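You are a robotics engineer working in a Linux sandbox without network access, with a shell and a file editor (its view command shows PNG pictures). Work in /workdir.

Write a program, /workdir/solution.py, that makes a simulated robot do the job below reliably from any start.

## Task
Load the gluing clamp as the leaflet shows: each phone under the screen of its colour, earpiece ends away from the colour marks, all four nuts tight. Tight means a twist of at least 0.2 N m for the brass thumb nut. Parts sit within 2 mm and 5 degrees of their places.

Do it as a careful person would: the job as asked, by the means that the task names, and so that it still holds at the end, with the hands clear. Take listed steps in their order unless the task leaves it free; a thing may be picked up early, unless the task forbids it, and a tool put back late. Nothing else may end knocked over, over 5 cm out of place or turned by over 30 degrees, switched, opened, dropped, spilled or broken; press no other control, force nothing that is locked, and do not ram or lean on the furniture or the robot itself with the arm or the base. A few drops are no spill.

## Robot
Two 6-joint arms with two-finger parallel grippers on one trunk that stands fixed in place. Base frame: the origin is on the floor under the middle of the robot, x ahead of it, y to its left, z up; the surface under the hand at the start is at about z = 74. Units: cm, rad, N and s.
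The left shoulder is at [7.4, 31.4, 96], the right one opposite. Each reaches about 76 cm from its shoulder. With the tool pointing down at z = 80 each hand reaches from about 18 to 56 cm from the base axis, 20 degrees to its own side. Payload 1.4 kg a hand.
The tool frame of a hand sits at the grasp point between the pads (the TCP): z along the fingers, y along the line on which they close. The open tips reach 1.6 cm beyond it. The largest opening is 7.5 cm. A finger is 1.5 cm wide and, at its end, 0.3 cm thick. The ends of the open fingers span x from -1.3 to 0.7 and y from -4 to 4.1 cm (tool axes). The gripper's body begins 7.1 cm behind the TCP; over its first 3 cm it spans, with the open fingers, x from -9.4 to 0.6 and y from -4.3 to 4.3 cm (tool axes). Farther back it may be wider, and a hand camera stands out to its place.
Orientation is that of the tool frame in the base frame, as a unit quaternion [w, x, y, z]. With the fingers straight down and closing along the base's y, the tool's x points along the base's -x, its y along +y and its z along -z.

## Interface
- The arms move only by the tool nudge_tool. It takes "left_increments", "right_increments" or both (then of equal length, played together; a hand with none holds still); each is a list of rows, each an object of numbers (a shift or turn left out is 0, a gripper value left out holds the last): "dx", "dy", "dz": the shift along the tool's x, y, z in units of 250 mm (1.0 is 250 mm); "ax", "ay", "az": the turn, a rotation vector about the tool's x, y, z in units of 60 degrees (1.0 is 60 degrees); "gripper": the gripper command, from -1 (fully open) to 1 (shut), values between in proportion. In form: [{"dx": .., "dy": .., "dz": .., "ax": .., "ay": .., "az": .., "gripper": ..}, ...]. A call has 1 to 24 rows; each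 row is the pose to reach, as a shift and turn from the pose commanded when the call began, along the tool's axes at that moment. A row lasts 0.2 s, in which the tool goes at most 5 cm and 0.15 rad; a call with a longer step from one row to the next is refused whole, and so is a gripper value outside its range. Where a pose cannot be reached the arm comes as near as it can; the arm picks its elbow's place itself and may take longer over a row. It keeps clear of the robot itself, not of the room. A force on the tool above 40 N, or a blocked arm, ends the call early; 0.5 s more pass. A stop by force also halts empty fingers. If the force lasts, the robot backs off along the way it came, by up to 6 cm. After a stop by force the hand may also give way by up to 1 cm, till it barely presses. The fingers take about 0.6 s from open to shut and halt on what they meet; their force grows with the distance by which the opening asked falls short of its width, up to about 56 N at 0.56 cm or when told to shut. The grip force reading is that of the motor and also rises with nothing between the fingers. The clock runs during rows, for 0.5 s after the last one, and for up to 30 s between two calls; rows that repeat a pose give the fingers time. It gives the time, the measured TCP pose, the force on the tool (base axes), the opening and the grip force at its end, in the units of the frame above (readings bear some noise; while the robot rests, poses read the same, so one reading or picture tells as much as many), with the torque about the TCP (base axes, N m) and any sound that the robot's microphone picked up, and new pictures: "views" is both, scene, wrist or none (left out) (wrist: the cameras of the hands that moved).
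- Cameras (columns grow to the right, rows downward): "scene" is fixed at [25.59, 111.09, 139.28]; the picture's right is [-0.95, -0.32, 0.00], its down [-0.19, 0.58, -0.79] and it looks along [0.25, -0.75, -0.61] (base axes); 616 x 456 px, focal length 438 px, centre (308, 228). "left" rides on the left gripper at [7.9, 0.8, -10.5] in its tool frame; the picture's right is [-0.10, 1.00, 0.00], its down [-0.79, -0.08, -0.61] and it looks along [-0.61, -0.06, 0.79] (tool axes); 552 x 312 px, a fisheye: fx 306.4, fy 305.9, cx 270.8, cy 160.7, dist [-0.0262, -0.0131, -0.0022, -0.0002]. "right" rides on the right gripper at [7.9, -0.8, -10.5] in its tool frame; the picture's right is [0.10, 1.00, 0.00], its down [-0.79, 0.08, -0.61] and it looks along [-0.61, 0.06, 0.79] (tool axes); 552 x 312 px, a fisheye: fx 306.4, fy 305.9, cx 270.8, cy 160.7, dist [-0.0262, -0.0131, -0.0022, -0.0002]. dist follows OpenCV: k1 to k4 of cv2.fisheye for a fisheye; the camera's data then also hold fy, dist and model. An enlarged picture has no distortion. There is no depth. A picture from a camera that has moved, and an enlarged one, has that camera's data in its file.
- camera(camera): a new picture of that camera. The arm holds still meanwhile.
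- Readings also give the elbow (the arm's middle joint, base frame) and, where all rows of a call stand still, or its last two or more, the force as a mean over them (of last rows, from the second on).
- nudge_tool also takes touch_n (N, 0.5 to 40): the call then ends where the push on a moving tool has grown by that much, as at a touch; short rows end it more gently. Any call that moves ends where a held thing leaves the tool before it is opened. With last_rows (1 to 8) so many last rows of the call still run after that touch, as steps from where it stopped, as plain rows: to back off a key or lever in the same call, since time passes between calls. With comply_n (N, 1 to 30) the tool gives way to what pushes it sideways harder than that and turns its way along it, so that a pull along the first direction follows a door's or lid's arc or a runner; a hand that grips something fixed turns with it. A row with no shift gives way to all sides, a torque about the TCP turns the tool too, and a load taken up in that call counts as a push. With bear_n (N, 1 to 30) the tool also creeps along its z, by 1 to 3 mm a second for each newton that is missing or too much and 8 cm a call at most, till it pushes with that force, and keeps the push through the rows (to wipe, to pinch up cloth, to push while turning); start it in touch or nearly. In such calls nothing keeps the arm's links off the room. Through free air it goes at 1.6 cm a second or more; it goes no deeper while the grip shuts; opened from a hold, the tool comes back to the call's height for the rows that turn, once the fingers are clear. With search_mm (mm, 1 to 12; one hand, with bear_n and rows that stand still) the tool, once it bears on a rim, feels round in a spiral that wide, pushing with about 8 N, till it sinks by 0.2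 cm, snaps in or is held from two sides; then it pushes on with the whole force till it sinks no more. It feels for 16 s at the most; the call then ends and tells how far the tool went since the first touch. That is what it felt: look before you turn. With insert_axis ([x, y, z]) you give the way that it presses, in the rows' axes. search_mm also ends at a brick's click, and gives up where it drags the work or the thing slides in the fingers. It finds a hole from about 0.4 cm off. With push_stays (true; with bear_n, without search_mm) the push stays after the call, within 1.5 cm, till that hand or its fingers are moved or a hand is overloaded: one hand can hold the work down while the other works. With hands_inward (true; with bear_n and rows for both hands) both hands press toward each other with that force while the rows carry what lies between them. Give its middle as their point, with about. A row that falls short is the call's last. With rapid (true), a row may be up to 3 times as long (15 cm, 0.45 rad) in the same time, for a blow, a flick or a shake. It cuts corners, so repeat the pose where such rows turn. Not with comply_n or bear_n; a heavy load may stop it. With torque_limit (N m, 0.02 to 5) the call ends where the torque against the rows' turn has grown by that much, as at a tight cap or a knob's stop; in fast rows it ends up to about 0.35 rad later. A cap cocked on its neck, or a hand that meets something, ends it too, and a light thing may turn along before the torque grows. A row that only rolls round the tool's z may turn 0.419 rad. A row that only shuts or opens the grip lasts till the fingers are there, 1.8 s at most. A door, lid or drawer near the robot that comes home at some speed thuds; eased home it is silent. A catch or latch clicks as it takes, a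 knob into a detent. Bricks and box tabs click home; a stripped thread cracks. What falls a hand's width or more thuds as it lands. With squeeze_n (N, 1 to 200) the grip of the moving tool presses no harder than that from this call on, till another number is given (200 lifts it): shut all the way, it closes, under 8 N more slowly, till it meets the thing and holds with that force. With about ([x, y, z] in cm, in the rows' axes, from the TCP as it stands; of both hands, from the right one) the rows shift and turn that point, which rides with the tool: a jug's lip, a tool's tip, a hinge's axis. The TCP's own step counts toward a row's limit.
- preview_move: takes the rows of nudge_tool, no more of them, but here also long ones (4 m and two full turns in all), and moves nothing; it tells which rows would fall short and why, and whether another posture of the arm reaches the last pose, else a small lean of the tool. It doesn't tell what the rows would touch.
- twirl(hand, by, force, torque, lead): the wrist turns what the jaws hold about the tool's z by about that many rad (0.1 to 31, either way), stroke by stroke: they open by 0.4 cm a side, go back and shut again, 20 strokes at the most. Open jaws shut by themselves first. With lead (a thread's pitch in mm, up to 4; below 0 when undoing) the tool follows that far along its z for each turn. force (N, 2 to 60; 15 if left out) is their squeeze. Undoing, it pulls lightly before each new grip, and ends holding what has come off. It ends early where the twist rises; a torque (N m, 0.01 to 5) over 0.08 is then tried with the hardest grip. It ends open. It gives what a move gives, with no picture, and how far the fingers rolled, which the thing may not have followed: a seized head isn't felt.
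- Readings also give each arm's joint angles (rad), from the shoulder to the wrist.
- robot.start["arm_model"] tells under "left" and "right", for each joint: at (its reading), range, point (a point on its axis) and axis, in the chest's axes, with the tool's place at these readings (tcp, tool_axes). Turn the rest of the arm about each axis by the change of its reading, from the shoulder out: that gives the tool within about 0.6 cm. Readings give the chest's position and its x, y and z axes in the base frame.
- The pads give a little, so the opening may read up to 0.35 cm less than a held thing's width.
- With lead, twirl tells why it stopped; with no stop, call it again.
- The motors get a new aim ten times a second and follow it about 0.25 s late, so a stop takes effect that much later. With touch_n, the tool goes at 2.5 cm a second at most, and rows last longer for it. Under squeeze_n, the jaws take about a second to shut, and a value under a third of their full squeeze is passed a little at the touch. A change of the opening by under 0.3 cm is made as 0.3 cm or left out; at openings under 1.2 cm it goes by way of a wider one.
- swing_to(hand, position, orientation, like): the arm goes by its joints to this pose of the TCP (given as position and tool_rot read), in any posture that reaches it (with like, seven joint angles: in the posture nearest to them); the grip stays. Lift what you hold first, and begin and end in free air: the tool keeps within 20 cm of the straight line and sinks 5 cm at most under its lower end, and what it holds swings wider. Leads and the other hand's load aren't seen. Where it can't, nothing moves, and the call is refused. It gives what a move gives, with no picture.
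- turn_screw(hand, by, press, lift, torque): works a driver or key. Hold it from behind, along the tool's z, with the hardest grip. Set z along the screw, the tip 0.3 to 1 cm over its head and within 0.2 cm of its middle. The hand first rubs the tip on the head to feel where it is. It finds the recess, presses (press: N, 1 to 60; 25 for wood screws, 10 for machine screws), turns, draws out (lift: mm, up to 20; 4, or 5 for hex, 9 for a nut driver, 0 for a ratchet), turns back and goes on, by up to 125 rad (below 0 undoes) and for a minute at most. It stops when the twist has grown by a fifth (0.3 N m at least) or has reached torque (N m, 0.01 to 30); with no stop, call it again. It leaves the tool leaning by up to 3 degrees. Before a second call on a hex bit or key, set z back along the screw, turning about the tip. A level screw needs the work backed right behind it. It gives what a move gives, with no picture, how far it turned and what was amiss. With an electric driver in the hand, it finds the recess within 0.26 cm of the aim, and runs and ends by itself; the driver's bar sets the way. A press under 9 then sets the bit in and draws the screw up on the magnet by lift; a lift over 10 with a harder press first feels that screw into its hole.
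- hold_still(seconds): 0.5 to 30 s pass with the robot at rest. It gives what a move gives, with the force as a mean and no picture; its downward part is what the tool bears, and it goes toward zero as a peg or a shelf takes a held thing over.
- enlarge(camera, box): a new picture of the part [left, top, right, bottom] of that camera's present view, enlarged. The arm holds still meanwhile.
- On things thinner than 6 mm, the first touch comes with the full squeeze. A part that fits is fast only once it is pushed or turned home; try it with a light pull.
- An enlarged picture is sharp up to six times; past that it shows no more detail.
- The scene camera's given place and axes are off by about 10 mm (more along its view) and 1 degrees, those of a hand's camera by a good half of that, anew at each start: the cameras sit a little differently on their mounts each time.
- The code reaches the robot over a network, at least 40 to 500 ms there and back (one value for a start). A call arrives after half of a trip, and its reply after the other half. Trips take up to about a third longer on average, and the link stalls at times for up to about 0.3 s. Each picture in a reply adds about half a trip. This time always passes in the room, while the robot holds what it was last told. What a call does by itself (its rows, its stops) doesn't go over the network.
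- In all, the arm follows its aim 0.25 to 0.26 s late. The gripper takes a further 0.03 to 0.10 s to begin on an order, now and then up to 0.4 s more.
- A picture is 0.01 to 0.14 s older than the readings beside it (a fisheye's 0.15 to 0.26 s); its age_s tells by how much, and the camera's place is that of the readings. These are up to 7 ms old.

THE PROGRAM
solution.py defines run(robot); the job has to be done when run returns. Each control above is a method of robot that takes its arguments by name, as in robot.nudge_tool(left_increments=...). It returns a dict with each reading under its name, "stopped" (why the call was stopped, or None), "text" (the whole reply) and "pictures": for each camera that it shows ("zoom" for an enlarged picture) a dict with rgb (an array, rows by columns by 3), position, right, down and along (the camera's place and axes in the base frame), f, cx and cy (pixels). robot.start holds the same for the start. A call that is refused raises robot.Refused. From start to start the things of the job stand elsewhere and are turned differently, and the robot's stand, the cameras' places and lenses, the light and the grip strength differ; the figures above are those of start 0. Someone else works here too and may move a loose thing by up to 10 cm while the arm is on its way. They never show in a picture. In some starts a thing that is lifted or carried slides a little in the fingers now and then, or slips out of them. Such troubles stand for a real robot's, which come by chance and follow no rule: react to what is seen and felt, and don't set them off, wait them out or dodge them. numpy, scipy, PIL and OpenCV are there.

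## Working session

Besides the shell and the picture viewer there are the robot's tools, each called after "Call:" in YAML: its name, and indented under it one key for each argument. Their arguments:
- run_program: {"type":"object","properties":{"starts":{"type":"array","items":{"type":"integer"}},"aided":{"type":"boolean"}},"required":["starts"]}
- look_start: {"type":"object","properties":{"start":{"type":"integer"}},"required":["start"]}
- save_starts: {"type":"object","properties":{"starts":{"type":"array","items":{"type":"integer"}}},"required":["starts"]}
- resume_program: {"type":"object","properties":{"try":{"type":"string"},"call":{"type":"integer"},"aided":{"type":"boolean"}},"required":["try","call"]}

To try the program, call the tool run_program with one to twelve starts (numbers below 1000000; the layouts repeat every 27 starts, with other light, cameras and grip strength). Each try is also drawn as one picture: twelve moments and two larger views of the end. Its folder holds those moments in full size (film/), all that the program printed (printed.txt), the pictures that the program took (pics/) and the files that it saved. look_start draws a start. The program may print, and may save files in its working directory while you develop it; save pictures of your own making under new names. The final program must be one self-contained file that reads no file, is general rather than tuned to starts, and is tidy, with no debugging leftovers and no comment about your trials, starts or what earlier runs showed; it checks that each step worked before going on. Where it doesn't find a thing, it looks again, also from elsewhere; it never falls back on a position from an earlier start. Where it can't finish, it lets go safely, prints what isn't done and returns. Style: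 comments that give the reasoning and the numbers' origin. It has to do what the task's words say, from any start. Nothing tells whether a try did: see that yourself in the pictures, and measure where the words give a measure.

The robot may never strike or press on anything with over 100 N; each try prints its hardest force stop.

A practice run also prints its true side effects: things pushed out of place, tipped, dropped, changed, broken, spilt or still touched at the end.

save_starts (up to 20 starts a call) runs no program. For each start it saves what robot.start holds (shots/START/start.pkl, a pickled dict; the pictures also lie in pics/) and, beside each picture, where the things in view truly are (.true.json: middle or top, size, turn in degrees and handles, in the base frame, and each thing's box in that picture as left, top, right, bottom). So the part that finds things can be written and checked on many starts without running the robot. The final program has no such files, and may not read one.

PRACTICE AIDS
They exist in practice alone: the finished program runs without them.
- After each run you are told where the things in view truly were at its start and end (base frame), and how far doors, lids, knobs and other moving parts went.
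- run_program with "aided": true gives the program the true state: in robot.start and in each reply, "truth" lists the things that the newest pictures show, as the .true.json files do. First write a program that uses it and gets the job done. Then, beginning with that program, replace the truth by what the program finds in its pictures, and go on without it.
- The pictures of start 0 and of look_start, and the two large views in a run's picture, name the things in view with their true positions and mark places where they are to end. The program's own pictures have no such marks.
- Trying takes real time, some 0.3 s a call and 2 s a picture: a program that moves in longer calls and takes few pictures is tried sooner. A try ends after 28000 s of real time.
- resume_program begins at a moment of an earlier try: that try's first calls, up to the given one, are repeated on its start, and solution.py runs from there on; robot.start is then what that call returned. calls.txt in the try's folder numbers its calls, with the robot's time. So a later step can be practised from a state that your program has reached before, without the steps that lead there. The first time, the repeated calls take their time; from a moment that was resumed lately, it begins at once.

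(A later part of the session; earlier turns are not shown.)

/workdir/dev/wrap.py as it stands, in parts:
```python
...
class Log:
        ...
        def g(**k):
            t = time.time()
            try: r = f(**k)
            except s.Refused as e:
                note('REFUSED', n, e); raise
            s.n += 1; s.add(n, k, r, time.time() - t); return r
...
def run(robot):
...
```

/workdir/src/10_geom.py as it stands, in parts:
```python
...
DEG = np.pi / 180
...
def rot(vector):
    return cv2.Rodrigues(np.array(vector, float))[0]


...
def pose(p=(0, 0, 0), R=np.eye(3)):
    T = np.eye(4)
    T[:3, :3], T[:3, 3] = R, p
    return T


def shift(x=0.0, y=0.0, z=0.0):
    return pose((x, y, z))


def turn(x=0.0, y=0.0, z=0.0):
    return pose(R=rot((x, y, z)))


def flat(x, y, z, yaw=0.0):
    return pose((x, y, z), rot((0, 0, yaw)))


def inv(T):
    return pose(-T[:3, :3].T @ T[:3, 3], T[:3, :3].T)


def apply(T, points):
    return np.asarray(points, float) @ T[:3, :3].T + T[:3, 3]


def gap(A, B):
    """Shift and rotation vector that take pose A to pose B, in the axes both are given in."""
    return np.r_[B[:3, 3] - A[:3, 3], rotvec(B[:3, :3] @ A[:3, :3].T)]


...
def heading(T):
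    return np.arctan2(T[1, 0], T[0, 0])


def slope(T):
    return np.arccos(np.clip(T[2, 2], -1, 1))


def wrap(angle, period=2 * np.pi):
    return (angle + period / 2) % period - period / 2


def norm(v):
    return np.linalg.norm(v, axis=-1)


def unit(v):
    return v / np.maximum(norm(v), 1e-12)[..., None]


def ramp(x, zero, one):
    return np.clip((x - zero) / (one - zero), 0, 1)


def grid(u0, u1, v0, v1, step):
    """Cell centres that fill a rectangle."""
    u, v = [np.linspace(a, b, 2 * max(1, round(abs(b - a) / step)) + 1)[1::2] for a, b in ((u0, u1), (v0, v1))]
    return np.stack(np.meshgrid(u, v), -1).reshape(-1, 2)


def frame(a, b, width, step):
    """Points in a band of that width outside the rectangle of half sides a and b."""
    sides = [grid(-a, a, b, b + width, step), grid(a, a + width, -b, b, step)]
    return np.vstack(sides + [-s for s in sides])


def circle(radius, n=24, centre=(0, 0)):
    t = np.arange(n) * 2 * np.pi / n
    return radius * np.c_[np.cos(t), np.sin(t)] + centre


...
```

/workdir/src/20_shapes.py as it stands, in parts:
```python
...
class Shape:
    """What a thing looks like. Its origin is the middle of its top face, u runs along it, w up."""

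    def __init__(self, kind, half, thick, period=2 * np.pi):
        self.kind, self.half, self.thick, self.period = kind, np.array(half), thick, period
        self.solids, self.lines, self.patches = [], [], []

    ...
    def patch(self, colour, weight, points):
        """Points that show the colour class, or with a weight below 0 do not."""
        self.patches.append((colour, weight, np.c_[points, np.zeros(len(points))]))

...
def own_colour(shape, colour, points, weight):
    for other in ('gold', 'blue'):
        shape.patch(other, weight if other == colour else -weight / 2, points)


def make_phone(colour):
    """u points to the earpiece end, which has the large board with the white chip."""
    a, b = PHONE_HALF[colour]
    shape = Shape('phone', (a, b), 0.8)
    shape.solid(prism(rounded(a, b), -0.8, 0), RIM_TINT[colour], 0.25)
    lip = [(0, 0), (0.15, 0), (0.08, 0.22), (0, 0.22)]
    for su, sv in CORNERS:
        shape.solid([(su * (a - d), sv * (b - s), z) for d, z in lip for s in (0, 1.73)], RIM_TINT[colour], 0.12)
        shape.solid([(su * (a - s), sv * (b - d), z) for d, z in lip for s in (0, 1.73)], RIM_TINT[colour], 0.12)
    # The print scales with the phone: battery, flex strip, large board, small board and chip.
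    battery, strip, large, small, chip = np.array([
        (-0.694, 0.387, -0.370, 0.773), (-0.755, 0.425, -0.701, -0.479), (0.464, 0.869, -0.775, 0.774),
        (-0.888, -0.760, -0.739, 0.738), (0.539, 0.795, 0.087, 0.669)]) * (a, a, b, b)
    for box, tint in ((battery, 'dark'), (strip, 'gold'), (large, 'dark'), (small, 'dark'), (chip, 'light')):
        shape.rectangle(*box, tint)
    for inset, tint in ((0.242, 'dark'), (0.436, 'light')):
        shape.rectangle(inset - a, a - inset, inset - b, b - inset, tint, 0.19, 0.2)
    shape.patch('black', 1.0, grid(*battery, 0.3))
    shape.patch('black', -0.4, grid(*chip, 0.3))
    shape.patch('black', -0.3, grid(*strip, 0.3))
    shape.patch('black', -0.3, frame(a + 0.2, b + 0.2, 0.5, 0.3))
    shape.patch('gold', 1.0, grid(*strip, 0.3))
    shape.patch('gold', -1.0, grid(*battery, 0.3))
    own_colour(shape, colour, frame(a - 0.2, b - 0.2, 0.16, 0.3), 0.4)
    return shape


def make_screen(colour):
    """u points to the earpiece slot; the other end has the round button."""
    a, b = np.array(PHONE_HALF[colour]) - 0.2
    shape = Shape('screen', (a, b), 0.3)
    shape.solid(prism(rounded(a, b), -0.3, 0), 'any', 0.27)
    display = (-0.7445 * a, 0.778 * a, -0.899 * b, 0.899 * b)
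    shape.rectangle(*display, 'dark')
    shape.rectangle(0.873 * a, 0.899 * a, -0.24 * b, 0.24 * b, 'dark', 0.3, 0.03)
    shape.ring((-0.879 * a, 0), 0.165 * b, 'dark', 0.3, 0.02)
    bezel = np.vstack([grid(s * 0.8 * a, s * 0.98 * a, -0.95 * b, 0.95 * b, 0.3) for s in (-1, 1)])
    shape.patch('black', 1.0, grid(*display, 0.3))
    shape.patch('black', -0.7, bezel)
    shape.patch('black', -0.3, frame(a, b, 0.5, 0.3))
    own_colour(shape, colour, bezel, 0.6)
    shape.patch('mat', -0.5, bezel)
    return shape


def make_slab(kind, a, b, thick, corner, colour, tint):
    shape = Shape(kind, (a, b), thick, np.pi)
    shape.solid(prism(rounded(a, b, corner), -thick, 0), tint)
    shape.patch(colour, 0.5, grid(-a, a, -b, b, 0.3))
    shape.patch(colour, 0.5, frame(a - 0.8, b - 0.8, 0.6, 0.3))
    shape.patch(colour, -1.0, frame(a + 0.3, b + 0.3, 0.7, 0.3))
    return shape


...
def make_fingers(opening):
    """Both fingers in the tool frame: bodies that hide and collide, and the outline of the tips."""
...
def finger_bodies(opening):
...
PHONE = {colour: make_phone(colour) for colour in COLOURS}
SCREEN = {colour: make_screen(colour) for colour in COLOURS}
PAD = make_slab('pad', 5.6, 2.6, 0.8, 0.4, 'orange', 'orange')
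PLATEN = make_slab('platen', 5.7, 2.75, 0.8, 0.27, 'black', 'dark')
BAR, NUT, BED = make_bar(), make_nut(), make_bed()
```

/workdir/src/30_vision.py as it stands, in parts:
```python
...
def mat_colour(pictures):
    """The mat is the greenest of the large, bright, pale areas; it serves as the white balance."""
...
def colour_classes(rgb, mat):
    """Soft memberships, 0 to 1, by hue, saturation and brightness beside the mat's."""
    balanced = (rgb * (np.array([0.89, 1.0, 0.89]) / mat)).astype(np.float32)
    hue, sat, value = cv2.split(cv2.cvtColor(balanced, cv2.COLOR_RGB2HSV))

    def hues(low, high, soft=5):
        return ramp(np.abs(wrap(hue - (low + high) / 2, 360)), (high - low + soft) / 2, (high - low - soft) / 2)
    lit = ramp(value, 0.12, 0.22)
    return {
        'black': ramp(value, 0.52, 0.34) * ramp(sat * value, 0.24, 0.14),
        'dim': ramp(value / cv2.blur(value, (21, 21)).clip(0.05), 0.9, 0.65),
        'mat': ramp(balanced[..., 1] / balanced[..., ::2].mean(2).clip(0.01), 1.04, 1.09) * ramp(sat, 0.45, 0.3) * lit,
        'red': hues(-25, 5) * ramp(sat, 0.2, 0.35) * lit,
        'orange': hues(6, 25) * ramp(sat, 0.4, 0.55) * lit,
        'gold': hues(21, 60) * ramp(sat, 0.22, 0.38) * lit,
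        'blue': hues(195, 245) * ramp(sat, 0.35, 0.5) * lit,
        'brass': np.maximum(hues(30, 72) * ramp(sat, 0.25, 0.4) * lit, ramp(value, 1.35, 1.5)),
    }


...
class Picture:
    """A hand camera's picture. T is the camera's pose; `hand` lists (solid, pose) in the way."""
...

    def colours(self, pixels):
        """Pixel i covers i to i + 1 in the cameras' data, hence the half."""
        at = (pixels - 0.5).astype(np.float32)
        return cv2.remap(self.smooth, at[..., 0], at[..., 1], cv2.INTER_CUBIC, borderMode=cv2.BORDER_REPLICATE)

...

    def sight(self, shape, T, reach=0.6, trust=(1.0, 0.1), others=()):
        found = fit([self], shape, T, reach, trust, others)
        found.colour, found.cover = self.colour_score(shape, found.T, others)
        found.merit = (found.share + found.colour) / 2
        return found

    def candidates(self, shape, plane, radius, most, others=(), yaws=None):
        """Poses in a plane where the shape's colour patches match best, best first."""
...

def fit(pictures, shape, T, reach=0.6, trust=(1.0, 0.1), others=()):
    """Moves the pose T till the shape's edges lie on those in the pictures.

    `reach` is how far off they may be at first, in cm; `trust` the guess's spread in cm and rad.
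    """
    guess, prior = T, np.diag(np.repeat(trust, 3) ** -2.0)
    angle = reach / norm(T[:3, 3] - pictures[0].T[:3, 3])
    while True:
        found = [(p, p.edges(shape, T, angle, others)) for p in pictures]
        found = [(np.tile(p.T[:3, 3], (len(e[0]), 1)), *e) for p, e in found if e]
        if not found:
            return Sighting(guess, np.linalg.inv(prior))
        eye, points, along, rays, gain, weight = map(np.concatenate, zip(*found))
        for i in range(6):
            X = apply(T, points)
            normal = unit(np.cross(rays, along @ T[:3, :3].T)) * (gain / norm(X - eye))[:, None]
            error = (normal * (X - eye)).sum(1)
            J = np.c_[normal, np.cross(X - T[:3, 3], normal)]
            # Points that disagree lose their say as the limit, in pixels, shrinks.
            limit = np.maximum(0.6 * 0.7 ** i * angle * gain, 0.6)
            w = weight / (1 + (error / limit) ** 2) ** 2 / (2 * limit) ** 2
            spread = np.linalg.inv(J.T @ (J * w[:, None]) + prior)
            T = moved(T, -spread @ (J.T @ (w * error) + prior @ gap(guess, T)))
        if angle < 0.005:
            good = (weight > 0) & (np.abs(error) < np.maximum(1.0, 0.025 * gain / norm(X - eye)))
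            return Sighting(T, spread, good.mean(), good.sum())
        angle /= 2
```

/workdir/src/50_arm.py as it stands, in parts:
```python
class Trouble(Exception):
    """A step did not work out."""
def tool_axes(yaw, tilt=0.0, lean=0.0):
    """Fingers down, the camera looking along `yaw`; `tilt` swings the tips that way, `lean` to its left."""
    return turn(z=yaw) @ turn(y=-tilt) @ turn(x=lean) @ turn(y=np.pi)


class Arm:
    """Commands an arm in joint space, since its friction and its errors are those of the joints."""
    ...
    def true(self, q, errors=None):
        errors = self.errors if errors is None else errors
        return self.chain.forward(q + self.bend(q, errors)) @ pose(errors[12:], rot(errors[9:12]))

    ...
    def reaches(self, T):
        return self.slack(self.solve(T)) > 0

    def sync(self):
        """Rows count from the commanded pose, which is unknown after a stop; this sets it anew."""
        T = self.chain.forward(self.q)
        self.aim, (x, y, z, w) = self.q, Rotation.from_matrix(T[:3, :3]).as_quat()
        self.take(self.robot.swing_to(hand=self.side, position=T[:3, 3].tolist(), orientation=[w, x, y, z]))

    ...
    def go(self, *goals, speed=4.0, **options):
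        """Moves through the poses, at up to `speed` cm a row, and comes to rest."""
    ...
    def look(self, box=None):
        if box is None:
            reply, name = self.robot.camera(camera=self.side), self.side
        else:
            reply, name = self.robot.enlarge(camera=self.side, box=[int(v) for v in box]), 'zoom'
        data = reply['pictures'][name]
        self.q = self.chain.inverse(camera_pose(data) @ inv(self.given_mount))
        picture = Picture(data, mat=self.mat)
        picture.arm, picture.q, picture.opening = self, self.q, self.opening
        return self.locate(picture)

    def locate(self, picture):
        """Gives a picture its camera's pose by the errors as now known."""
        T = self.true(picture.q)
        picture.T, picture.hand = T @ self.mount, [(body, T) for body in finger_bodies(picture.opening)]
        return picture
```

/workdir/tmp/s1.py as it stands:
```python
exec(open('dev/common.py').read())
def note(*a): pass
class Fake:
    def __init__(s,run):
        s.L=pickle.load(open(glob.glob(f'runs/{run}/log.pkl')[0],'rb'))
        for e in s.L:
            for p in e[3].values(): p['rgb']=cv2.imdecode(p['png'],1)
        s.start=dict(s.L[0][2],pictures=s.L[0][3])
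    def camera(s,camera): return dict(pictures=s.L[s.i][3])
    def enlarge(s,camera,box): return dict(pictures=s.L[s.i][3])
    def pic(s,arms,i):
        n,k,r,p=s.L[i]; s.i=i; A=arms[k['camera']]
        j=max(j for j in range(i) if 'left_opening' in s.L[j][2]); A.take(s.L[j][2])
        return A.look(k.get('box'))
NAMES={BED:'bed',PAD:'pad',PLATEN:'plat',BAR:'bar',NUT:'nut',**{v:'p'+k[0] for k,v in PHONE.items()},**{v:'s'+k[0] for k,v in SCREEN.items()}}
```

View /workdir/tmp/a.png

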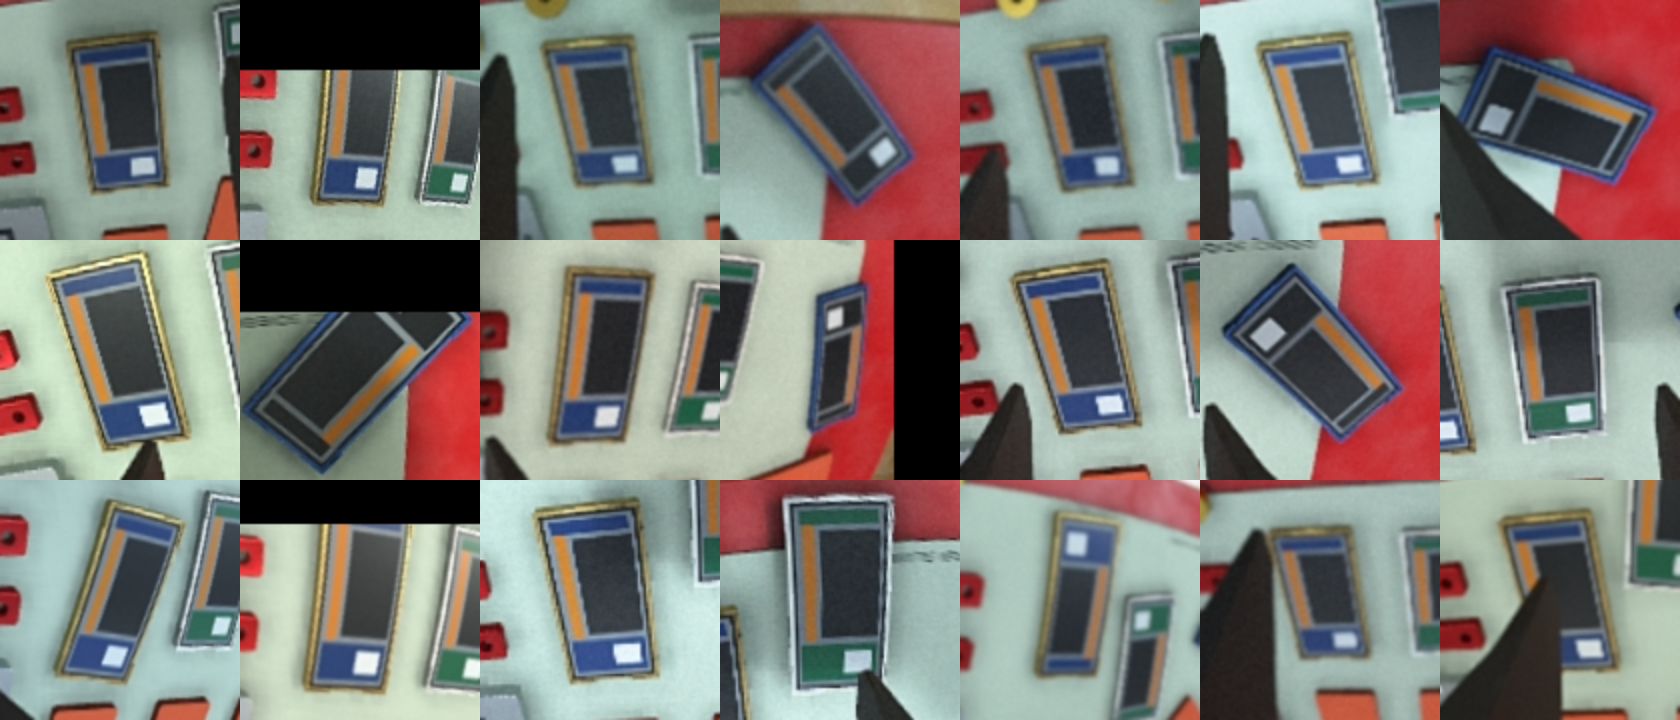

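```bash
cd /workdir; python3 - <<'E'
s=open('/workdir/src/20_shapes.py').read()
s=s.replace("""    def __init__(self, kind, half, thick, period=2 * np.pi):
        self.kind, self.half, self.thick, self.period = kind, np.array(half), thick, period
""","""    def __init__(self, name, half, thick, period=2 * np.pi):
        self.name, self.half, self.thick, self.period = name, np.array(half), thick, period
        self.kind = name.split()[-1]
        # Height of the top face over the table as laid out: the mat is 0.4 thick, a screen's stand 0.9.
        self.top = thick + (1.3 if self.kind == 'screen' else 0.4)
""")
s=s.replace("Shape('phone', (a, b), 0.8)","Shape(colour + ' phone', (a, b), 0.8)").replace("Shape('screen', (a, b), 0.3)","Shape(colour + ' screen', (a, b), 0.3)")
s=s.replace("""    for other in ('gold', 'blue'):
        shape.patch(other, weight if other == colour else -weight / 2, points)
""","""    for other, cast in (('gold', 'warm'), ('blue', 'cool')):
        shape.patch(cast, weight if other == colour else -0.6 * weight, points)
""")
s=s.replace("own_colour(shape, colour, frame(a - 0.2, b - 0.2, 0.16, 0.3), 0.4)","own_colour(shape, colour, frame(a - 0.2, b - 0.2, 0.16, 0.3), 0.8)")
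s=s.replace("own_colour(shape, colour, bezel, 0.6)","own_colour(shape, colour, bezel, 0.7)")
s=s.replace("def make_slab(kind, a,","def make_slab(name, a,").replace("Shape(kind, (a, b), thick, np.pi)","Shape(name, (a, b), thick, np.pi)")
s+="COUNT = {**dict.fromkeys([*PHONE.values(), *SCREEN.values()], 1), PAD: 3, PLATEN: 3, BAR: 2, NUT: 4}\n"
open('/workdir/src/20_shapes.py','w').write(s)
s=open('/workdir/src/30_vision.py').read()
s=s.replace("""    lit = ramp(value, 0.12, 0.22)
    return {
""","""    lit = ramp(value, 0.12, 0.22)
    # Blur thins a phone's rim, but leaves it a cast of over 0.11 where it is gold or blue.
    cast = (balanced[..., 2] - balanced[..., 0]) / (balanced[..., 2] + balanced[..., 0] + 0.02)
    return {
        'warm': ramp(cast, -0.04, -0.1),
        'cool': ramp(cast, 0.05, 0.11),
""")
s=s.replace("""    `reach` is how far off they may be at first, in cm; `trust` the guess's spread in cm and rad.
    \"\"\"
    guess, prior = T, np.diag(np.repeat(trust, 3) ** -2.0)
""","""    `reach` is how far off they may be at first, in cm. `trust` is the guess's spread: sideways and
    in height in cm, in slope and in heading in rad.
    \"\"\"
    guess, prior = T, np.diag(np.repeat(trust, (2, 1, 2, 1)) ** -2.0)
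""")
s=s.replace("def fit(pictures, shape, T, reach=0.6, trust=(1.0, 0.1), others=()):","def fit(pictures, shape, T, reach, trust, others=()):")
s=s.replace("def sight(self, shape, T, reach=0.6, trust=(1.0, 0.1), others=()):","def sight(self, shape, T, reach, trust, others=()):")
s=s.replace("    def colours(self, pixels):","""    def ground(self, pixel, z):
        eye, ray = self.T[:3, 3], self.ray(np.array([pixel], float))[0]
        return eye + ray * (z - eye[2]) / min(ray[2], -0.3)

    def colours(self, pixels):""")
open('/workdir/src/30_vision.py','w').write(s)
s=open('/workdir/src/50_arm.py').read()
s=s.replace("""    def sync(self):""","""    def within_reach(self, T):
        \"\"\"The pose, drawn toward the arm's base as far as it has to be.\"\"\"
        inward = unit((self.chain.base - T[:3, 3]) * (1, 1, 0))
        return next((P for P in (shift(*d * inward) @ T for d in np.arange(0, 20, 0.5)) if self.reaches(P)), T)

    def polar(self, azimuth, radius, z, yaw=0, tilt=0):
        \"\"\"A pose about the arm's base; angles are in degrees, toward the robot's middle.\"\"\"
        inward = -np.sign(self.chain.base[1]) * DEG
        return (pose(self.chain.base) @ turn(z=inward * azimuth) @ shift(radius, 0, z)
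                @ tool_axes(inward * yaw, tilt * DEG))

    def bearing(self, point):
        x, y = (point - self.chain.base)[:2]
        return np.arctan2(y, x)

    def view(self, point, distance, yaw, tilt=0.0):
        \"\"\"A pose that shows the point in the free part of the picture, 0.2 rad above the fingertips.\"\"\"
        axes = tool_axes(yaw, tilt)
        return self.within_reach(pose(point) @ axes @ pose(-apply(self.mount, distance * unit(np.array([0, -0.2, 1])))))

    def sync(self):""")
s=s.replace("""    def locate(self, picture):""","""    def settle_in(self, pictures):
        \"\"\"Takes the white balance from the mat, and the camera's place from the fingers in its view.\"\"\"
        self.mat, fingers = mat_colour(pictures), make_fingers(self.opening)
        for picture in pictures:
            picture.T, picture.hand = self.given_mount, []
        found = max((fit(pictures, fingers, shift(x, y), 0.4, (0.5, 0.5, 0.008, 0.008))
                     for x, y in grid(-0.9, 0.9, -0.9, 0.9, 0.45)), key=lambda s: s.share)
        note('fingers', self.side, found.share, gap(np.eye(4), found.T))  # dev
        if found.share > 0.5:
            self.mount = inv(found.T) @ self.given_mount

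    def locate(self, picture):""")
s=s.replace("""        picture.T, picture.hand = T @ self.mount, [(body, T) for body in finger_bodies(picture.opening)]
""","""        picture.T, picture.mat = T @ self.mount, self.mat
        picture.hand = [(body, T) for body in finger_bodies(picture.opening)]
""").replace("picture = Picture(data, mat=self.mat)","picture = Picture(data)")
open('/workdir/src/50_arm.py','w').write(s)
E
cat > src/60_bench.py <<'E'


# ---------------------------------------------------------------- the bench

# Spreads of a guess, as `fit` takes them: before the arm is calibrated, and of a thing lying at rest.
LOOSE, LYING = (2.0, 2.0, 0.08, 0.1), (1.0, 0.3, 0.03, 0.1)


class Thing:
    def __init__(self, shape, T):
        self.shape, self.T = shape, T
        self.seat = None  # its pose in the bed's frame, once it is in place

    def covers(self, point, margin=0.0):
        return (np.abs(apply(inv(self.T), point)[:2]) < self.shape.half + margin).all()


class Bench:
    """Knows where the things are, in one world frame to which both arms are calibrated."""

    # Views over each arm's half of the table, as `Arm.polar` takes them, and others for a second look.
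    SWEEP = [(-40, 24, 94, 25, -8), (-40, 39, 93, 20, 0), (0, 38, 92, -15, 0),
             (0, 22, 94, 0, -8), (40, 27, 94, -25, -8), (35, 40, 92, -25, 0)]
    SECOND_SWEEP = [(-55, 34, 95, 0, 0), (-25, 45, 90, 0, 10), (-20, 30, 92, -40, -5), (-15, 26, 90, 70, 0),
                    (20, 30, 92, 45, -5), (20, 45, 90, 0, 10), (50, 42, 92, 10, 0)]

    def __init__(self, robot):
        self.robot = robot
        self.left, self.right = self.arms = Arm(robot, 'left'), Arm(robot, 'right')
        self.level = 74.0  # the table's height as the task gives it; the calibration refines it
        self.bed, self.things = None, []

    def travel(self, arm, goal, **options):
        """Takes an empty hand to the goal over everything; the other arm makes way first."""
        other = self.arms[arm is self.left]
        rest = other.polar(-40, 26, self.level + 21)
        if norm(other.T[:3, 3] - rest[:3, 3]) > 5:
            other.go(*self.route(other, rest))
        arm.go(*self.route(arm, goal), **options)

    def route(self, arm, goal):
        """A nut on a stud's tip reaches 8.2 cm over the table, and the fingertips 1.6 below the TCP."""
        ends, z = (arm.T, goal), self.level + 11.5
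        if norm((goal - arm.T)[:2, 3]) < 4 and norm(gap(*ends)[3:]) < 0.3:
            return [goal]
        return [arm.within_reach(shift(z=z - T[2, 3]) @ T) for T in ends if T[2, 3] < z - 1] + [goal]

    def tour(self, arm, goals):
        pictures = []
        for goal in goals:
            try:
                self.travel(arm, goal)
                pictures.append(arm.look())
            except Trouble as trouble:
                print('A view is left out:', trouble)
        return pictures

    def circle_round(self, arm, point):
        """Views that turn each joint differently, so that their errors can be told apart."""
        return self.tour(arm, [arm.view(point, distance, arm.bearing(point) + yaw * DEG, tilt * DEG)
                               for distance, yaw, tilt in ((23, -55, 0), (27, -20, 25), (21, 0, 0), (23, 55, 0))])

    def detect(self, picture, shapes, trust):
        """The things of these shapes that the picture shows; of two in one place the likelier counts."""
        x, y, _ = picture.ground((270, 110), self.level)
        found = []
        for shape in shapes:
            for T in picture.candidates(shape, shift(x, y, self.level + shape.top), 28, COUNT.get(shape, 1) + 2):
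                seen = picture.sight(shape, T, 0.6, trust)
                if shape is NUT and seen.colour > 0.7:
                    seen = self.tipped_nut(picture, seen)
                if seen.merit > 0.76 and seen.share > 0.55 and seen.cover > 0.55 and seen.count > 20:
                    found.append((Thing(shape, seen.T), seen))
        kept = []
        for thing, seen in sorted(found, key=lambda f: -f[1].merit):
            if thing.shape is BED or not any(other.shape is not BED and self.overlap(thing, other) for other, _ in kept):
                kept.append((thing, seen))
        return kept

    @staticmethod
    def overlap(a, b):
        return a.covers(b.T[:3, 3], 0.5) or b.covers(a.T[:3, 3], 0.5)

    def tipped_nut(self, picture, seen, others=()):
        """A nut may stand on its boss, lean off the mat's edge or lie tipped onto its rim."""
        tries = [seen]
        if seen.share < 0.9:
            middle = seen.T[:3, 3] - (0, 0, 0.3)
            tries += [picture.sight(NUT, pose(middle, rot((*axis, 0))), 0.5, (1.0, 0.3, 0.3, 0.05), others)
                      for axis in np.vstack([circle(0.6, 6), [(0, 0)]])]
        return max(tries, key=lambda s: s.share - 0.05 * slope(s.T))

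    def calibrate(self, sightings):
        """Finds the arms' errors under which all views agree on where each landmark lies flat."""
        shapes = list(dict.fromkeys(shape for _, shape, _ in sightings))
        first = {shape: seen.T for _, shape, seen in reversed(sightings)}
        # What the error model leaves over is about 0.1 cm and 0.003 rad.
        floor = np.diag([0.1] * 3 + [0.003] * 3) ** 2
        terms = [(self.arms.index(p.arm), p.q, shapes.index(shape), inv(p.arm.true(p.q)) @ seen.T,
                  np.linalg.inv(np.linalg.cholesky(4 * seen.spread + floor))) for p, shape, seen in sightings]
        spreads = np.tile([0.04] * 6 + [0.012] * 3 + [0.008] * 3 + [0.25] * 3, 2)

        def misses(x):
            errors, places = x[:30].reshape(2, 15), x[31:].reshape(-1, 3)
            marks = [flat(u, v, x[30] + shape.top, yaw) for shape, (u, v, yaw) in zip(shapes, places)]
            out = np.array([W @ gap(marks[k], self.arms[i].true(q, errors[i]) @ T) for i, q, k, T, W in terms])
            # A landmark that was mistaken or moved must not pull the rest.
            out /= (1 + (out ** 2).sum(1, keepdims=True) / 12) ** 0.4
            return np.r_[out.ravel(), x[:30] / spreads, (x[30] - 74.0) / 0.3]
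        start = np.r_[self.left.errors, self.right.errors, self.level,
                      np.ravel([(*first[shape][:2, 3], heading(first[shape])) for shape in shapes])]
        x = least_squares(misses, start, x_scale='jac', max_nfev=30, ftol=1e-4).x
        self.left.errors, self.right.errors, self.level = x[:15], x[15:30], x[30]
        note('calibrated', x[30], '\n', x[:12] / DEG, x[12:15], '\n', x[15:27] / DEG, x[27:30], '\n', norm(misses(x)[:-31].reshape(-1, 6)))  # dev
        return {shape: flat(u, v, x[30] + shape.top, yaw) for shape, (u, v, yaw) in zip(shapes, x[31:].reshape(-1, 3))}

    def landmarks(self, pictures):
        """Sightings of the things that there is only one of."""
        shapes = [BED, *PHONE.values(), *SCREEN.values()]
        return [(picture, thing.shape, seen) for picture in pictures
                for thing, seen in self.detect(picture.arm.locate(picture), shapes, LOOSE)
                if seen.share > 0.7 and seen.merit > 0.82]

    def survey(self):
        pictures, sightings = [], []
        for arm in (self.right, self.left):
            taken = self.tour(arm, [arm.polar(*view) for view in self.SWEEP])
            arm.settle_in(taken)
            found = self.landmarks(taken)
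            if len(found) < 3 or not any(shape is BED for _, shape, _ in sightings + found) and arm is self.left:
                more = self.tour(arm, [arm.polar(*view) for view in self.SECOND_SWEEP])
                taken, found = taken + more, found + self.landmarks(more)
            # The left arm loads the bed, so it is calibrated there; the right one at the screens.
            near = [seen.T[:3, 3] for _, shape, seen in found if shape.kind == ('bed', 'screen')[arm is self.right]]
            more = self.circle_round(arm, np.median(near, axis=0)) if near else []
            pictures, sightings = pictures + taken + more, sightings + found + self.landmarks(more)
        if not any(shape is BED for _, shape, _ in sightings):
            raise Trouble('the clamp bed was not found')
        self.bed = Thing(BED, self.calibrate(sightings)[BED])
        self.take_stock(pictures)

    def take_stock(self, pictures):
        """Enters the loose things that the pictures show, in place of those that they contradict."""
        groups = []
        found = [f for picture in pictures for f in self.detect(picture.arm.locate(picture), COUNT, LYING)]
        for thing, seen in sorted(found, key=lambda f: np.trace(f[1].spread[:3, :3]) / (f[1].merit - 0.7) ** 2):
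            u, v, _ = apply(inv(self.bed.T), thing.T[:3, 3])
            # Behind the bed stands the leaflet, with drawings of all the parts.
            if u > 12 and abs(v) < 24 or any(t.seat is not None and t.covers(thing.T[:3, 3]) for t in self.things):
                continue
            vote = (seen.merit - 0.7) * seen.cover
            for group in groups:
                if group[1].shape is thing.shape and norm((group[1].T - thing.T)[:2, 3]) < 1.5 and (
                        thing.shape is NUT or abs(wrap(heading(group[1].T) - heading(thing.T), thing.shape.period)) < 0.3):
                    group[0] += vote
                    break
            else:
                groups.append([vote, thing])
        stock = [thing for thing in self.things if thing.seat is not None]
        for thing in [group[1] for group in sorted(groups, key=lambda g: -g[0])] + self.things:
            if thing.seat is None and sum(t.shape is thing.shape for t in stock) < COUNT[thing.shape] and not any(
                    t.seat is None and self.overlap(thing, t) for t in stock):
                stock.append(thing)
        self.things = stock
        note('stock', *['\n  %s %s %.0f t%.0f v%.2f' % (g[1].shape.name, g[1].T[:3, 3], heading(g[1].T) / DEG, slope(g[1].T) / DEG, g[0]) + ' -' * (g[1] not in stock) for g in groups])  # dev
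E
cat > tmp/s2.py <<'E'
exec(open('tmp/s1.py').read())
np.set_printoptions(precision=2,floatmode='fixed')
def note(*a): print(*a)
for s in sys.argv[1:]:
    R=Fake(f'012_start{s}'); B=Bench(R); arms={a.side:a for a in B.arms}; t=time.time()
    P=[R.pic(arms,i) for i,e in enumerate(R.L) if e[0] in('camera',)]
    for A in B.arms: A.settle_in([p for p in P if p.arm is A][:6])
    S=B.landmarks(P); print(time.time()-t,[(p.arm.side[0],sh.name) for p,sh,_ in S])
    m=B.calibrate(S); B.bed=Thing(BED,m[BED]); print(time.time()-t,B.bed.T[:3,3],heading(B.bed.T)/DEG)
    B.take_stock(P); print(time.time()-t); pickle.dump([a.errors for a in B.arms],open(f'tmp/err{s}.pkl','wb'))
E
(python3 tmp/s2.py 3 > tmp/o3.txt 2>&1 &  python3 tmp/s2.py 12 > tmp/o12.txt 2>&1; wait); cat tmp/o3.txt tmp/o12.txt
```

```text
fingers left 0.9412393162393162 [-0.15 -0.33  0.38 -0.00 -0.00 -0.00]
fingers right 0.8568376068376068 [ 0.38 -0.82 -0.35  0.00 -0.00 -0.00]
48.515613317489624 [('l', 'gold phone'), ('l', 'blue phone'), ('l', 'gold phone'), ('l', 'white phone'), ('l', 'white phone'), ('l', 'blue screen'), ('l', 'white screen'), ('l', 'bed'), ('l', 'white screen'), ('l', 'blue screen'), ('l', 'bed'), ('l', 'bed'), ('l', 'bed'), ('l', 'bed'), ('r', 'blue screen'), ('r', 'white screen'), ('r', 'blue screen'), ('r', 'white screen'), ('r', 'gold screen'), ('r', 'white screen'), ('r', 'white screen'), ('r', 'blue screen'), ('r', 'gold screen')]
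calibrated 73.96515083726256 
 [-2.46 -1.57  0.78 -0.01 -0.49 -2.44  0.80  0.08 -0.00  0.31 -0.05  0.07] [0.20 0.10 0.00] 
 [-1.67 -0.17 -1.72 -2.70  0.22 -2.60  0.76 -0.00  0.11 -0.11 -0.10  0.11] [ 0.17 -0.03 -0.09] 
 [2.11 2.57 2.46 2.53 2.29 1.42 2.66 1.39 2.26 2.47 2.71 1.35 1.85 1.31 1.60 1.39 1.21 0.64 1.04 0.79 1.14 1.61 0.55]
51.7753324508667 [51.69 21.85 75.57] 2.344224317159183
stock 
  white screen [38.19  0.36 75.64] 1 t1 v1.26 
  platen [ 49.06 -10.01  75.04] 113 t1 v0.95 
  blue screen [38.40 -8.78 75.52] 1 t1 v1.20 
  pad [52.45 42.96 74.86] 2 t1 v0.77 
  bar [39.71 21.44 74.95] 93 t2 v1.39 
  gold screen [ 38.98 -17.75  75.54] -179 t0 v0.13 - 
  platen [ 55.21 -24.51  74.96] 90 t2 v0.74 
  white phone [35.94 51.36 74.68] 2 t1 v0.42 
  platen [ 61.62 -10.35  74.94] 115 t1 v0.38 
  bar [35.04 21.28 75.06] 93 t1 v1.14 
  pad [52.23 52.17 75.01] 2 t0 v0.30 
  gold phone [36.18 42.34 74.79] 2 t2 v0.40 
  gold screen [ 38.72 -17.79  75.45] 2 t0 v0.25 
  pad [51.57 63.85 75.09] 24 t1 v0.27 
  nut [30.92  6.31 75.71] 0 t0 v0.94 
  nut [26.25 39.58 75.26] -0 t5 v0.40 
  nut [25.99 49.41 75.58] -0 t0 v0.44 
  nut [26.02 29.33 75.30] -2 t49 v0.27 
  blue phone [29.13 67.16 75.00] 43 t2 v0.10 
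  bar [27.26 13.45 75.40] 92 t1 v0.07 -
101.98040914535522
fingers left 0.9594017094017094 [-0.46  0.01 -0.30  0.00 -0.00  0.00]
fingers right 0.8963675213675214 [-0.79 -0.70  0.45  0.00 -0.00  0.00]
48.541497468948364 [('l', 'gold phone'), ('l', 'blue phone'), ('l', 'white phone'), ('l', 'gold phone'), ('l', 'white phone'), ('l', 'bed'), ('l', 'blue phone'), ('l', 'gold phone'), ('l', 'blue screen'), ('l', 'white screen'), ('l', 'bed'), ('l', 'bed'), ('l', 'bed'), ('l', 'bed'), ('l', 'white screen'), ('l', 'gold phone'), ('l', 'white phone'), ('r', 'white screen'), ('r', 'gold screen'), ('r', 'blue screen'), ('r', 'gold screen'), ('r', 'white screen'), ('r', 'gold screen'), ('r', 'white screen'), ('r', 'blue screen'), ('r', 'gold screen'), ('r', 'blue screen'), ('r', 'white screen'), ('r', 'bed'), ('r', 'blue screen'), ('r', 'blue screen')]
calibrated 73.72658194666143 
 [-0.51 -1.08  0.33  1.59 -0.99  0.77  0.92  0.10  0.08 -0.31 -0.12 -0.10] [ 0.09  0.25 -0.16] 
 [-0.18 -0.04  0.07  0.02  0.56 -0.19  0.43  0.05  0.21  0.39 -0.22  0.04] [ 0.48 -0.13 -0.20] 
 [2.72 2.01 2.95 2.20 2.00 1.05 1.52 1.44 1.07 1.93 2.85 1.83 2.61 1.72 6.81 1.39 2.48 1.50 0.82 7.92 8.48 1.60 7.85 1.28 7.83 1.11 1.84 1.13 2.04 1.39 1.28]
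52.07739567756653 [61.00 15.24 75.33] 0.2772102392623191
stock 
  blue screen [ 46.71 -14.70  75.28] 0 t0 v1.10 
  bar [48.80 15.27 74.79] 89 t2 v1.31 
  gold phone [46.35 36.29 74.58] 0 t0 v1.05 
  bar [44.06 15.17 74.97] 90 t2 v1.54 
  gold screen [ 46.68 -23.80  75.16] 1 t0 v0.77 
  white phone [46.33 45.40 74.63] 0 t1 v0.52 
  pad [62.84 36.16 74.96] 0 t0 v0.81 
  white screen [46.80 -5.66 75.17] 0 t0 v1.41 
  nut [37.44 28.25 75.71] 0 t0 v1.71 
  blue screen [ 46.72 -14.82  75.38] -179 t2 v0.22 - 
  nut [40.05  0.30 75.70] 1 t0 v1.86 
  blue phone [46.18 58.46 74.68] 94 t1 v0.34 
  platen [ 54.01 -31.66  74.73] 15 t1 v0.56 
  nut [37.32 13.23 75.61] -0 t0 v1.50 
  pad [62.53 45.33 74.80] 0 t1 v0.75 
  platen [63.12 -5.54 74.82] 0 t0 v0.62 
  nut [38.67  7.65 75.11] -2 t21 v1.70 
  platen [ 65.84 -14.13  74.86] 4 t0 v0.49 
  gold screen [ 46.98 -23.59  75.15] -179 t1 v0.24 - 
  pad [64.35 60.14 74.93] 138 t1 v0.25 
  bar [44.60 11.65 74.92] 90 t1 v0.09 -
102.30101299285889
```

```bash
cd /workdir; cat > tmp/s4.py <<'E'
exec(open('tmp/s1.py').read())
import cProfile,pstats
R=Fake(f'012_start3'); B=Bench(R); arms={a.side:a for a in B.arms}
P=[R.pic(arms,i) for i,e in enumerate(R.L) if e[0] in('camera',)]
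for A,e in zip(B.arms,pickle.load(open('tmp/err3.pkl','rb'))): A.settle_in([p for p in P if p.arm is A][:2]); A.errors=e
cProfile.run('[B.detect(p.arm.locate(p),COUNT,LYING) for p in P[:4]]','tmp/prof')
pstats.Stats('tmp/prof').sort_stats('cumtime').print_stats(14)
for p in P:
    x,y,_=p.ground((270,110),74); o=[]
    for sh in COUNT:
        p.arm.locate(p)
E
python3 tmp/s4.py | cut -c1-150 | tail -22
```

```text
         2158292 function calls in 7.181 seconds

   Ordered by: cumulative time
   List reduced from 221 to 14 due to restriction <14>

   ncalls  tottime  percall  cumtime  percall filename:lineno(function)
        1    0.000    0.000    7.181    7.181 {built-in method builtins.exec}
        1    0.000    0.000    7.181    7.181 <string>:1(<module>)
        4    0.014    0.003    7.180    1.795 /workdir/src/60_bench.py:63(detect)
       40    0.241    0.006    4.969    0.124 /workdir/src/30_vision.py:165(candidates)
     7900    2.287    0.000    2.287    0.000 {matchTemplate}
      184    0.001    0.000    2.193    0.012 /workdir/src/30_vision.py:159(sight)
     1366    0.154    0.000    1.727    0.001 /workdir/src/30_vision.py:99(shows)
      184    0.116    0.001    1.687    0.009 /workdir/src/30_vision.py:194(fit)
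     8412    0.463    0.000    1.224    0.000 /workdir/src/10_geom.py:130(hides)
    60891    1.004    0.000    1.004    0.000 {method 'reduce' of 'numpy.ufunc' objects}
      553    0.127    0.000    0.819    0.001 /workdir/src/30_vision.py:108(edges)
       10    0.000    0.000    0.606    0.061 /workdir/src/60_bench.py:84(tipped_nut)
      184    0.009    0.000    0.505    0.003 /workdir/src/30_vision.py:146(colour_score)
     3822    0.160    0.000    0.440    0.000 /workdir/src/30_vision.py:73(pixel)
```

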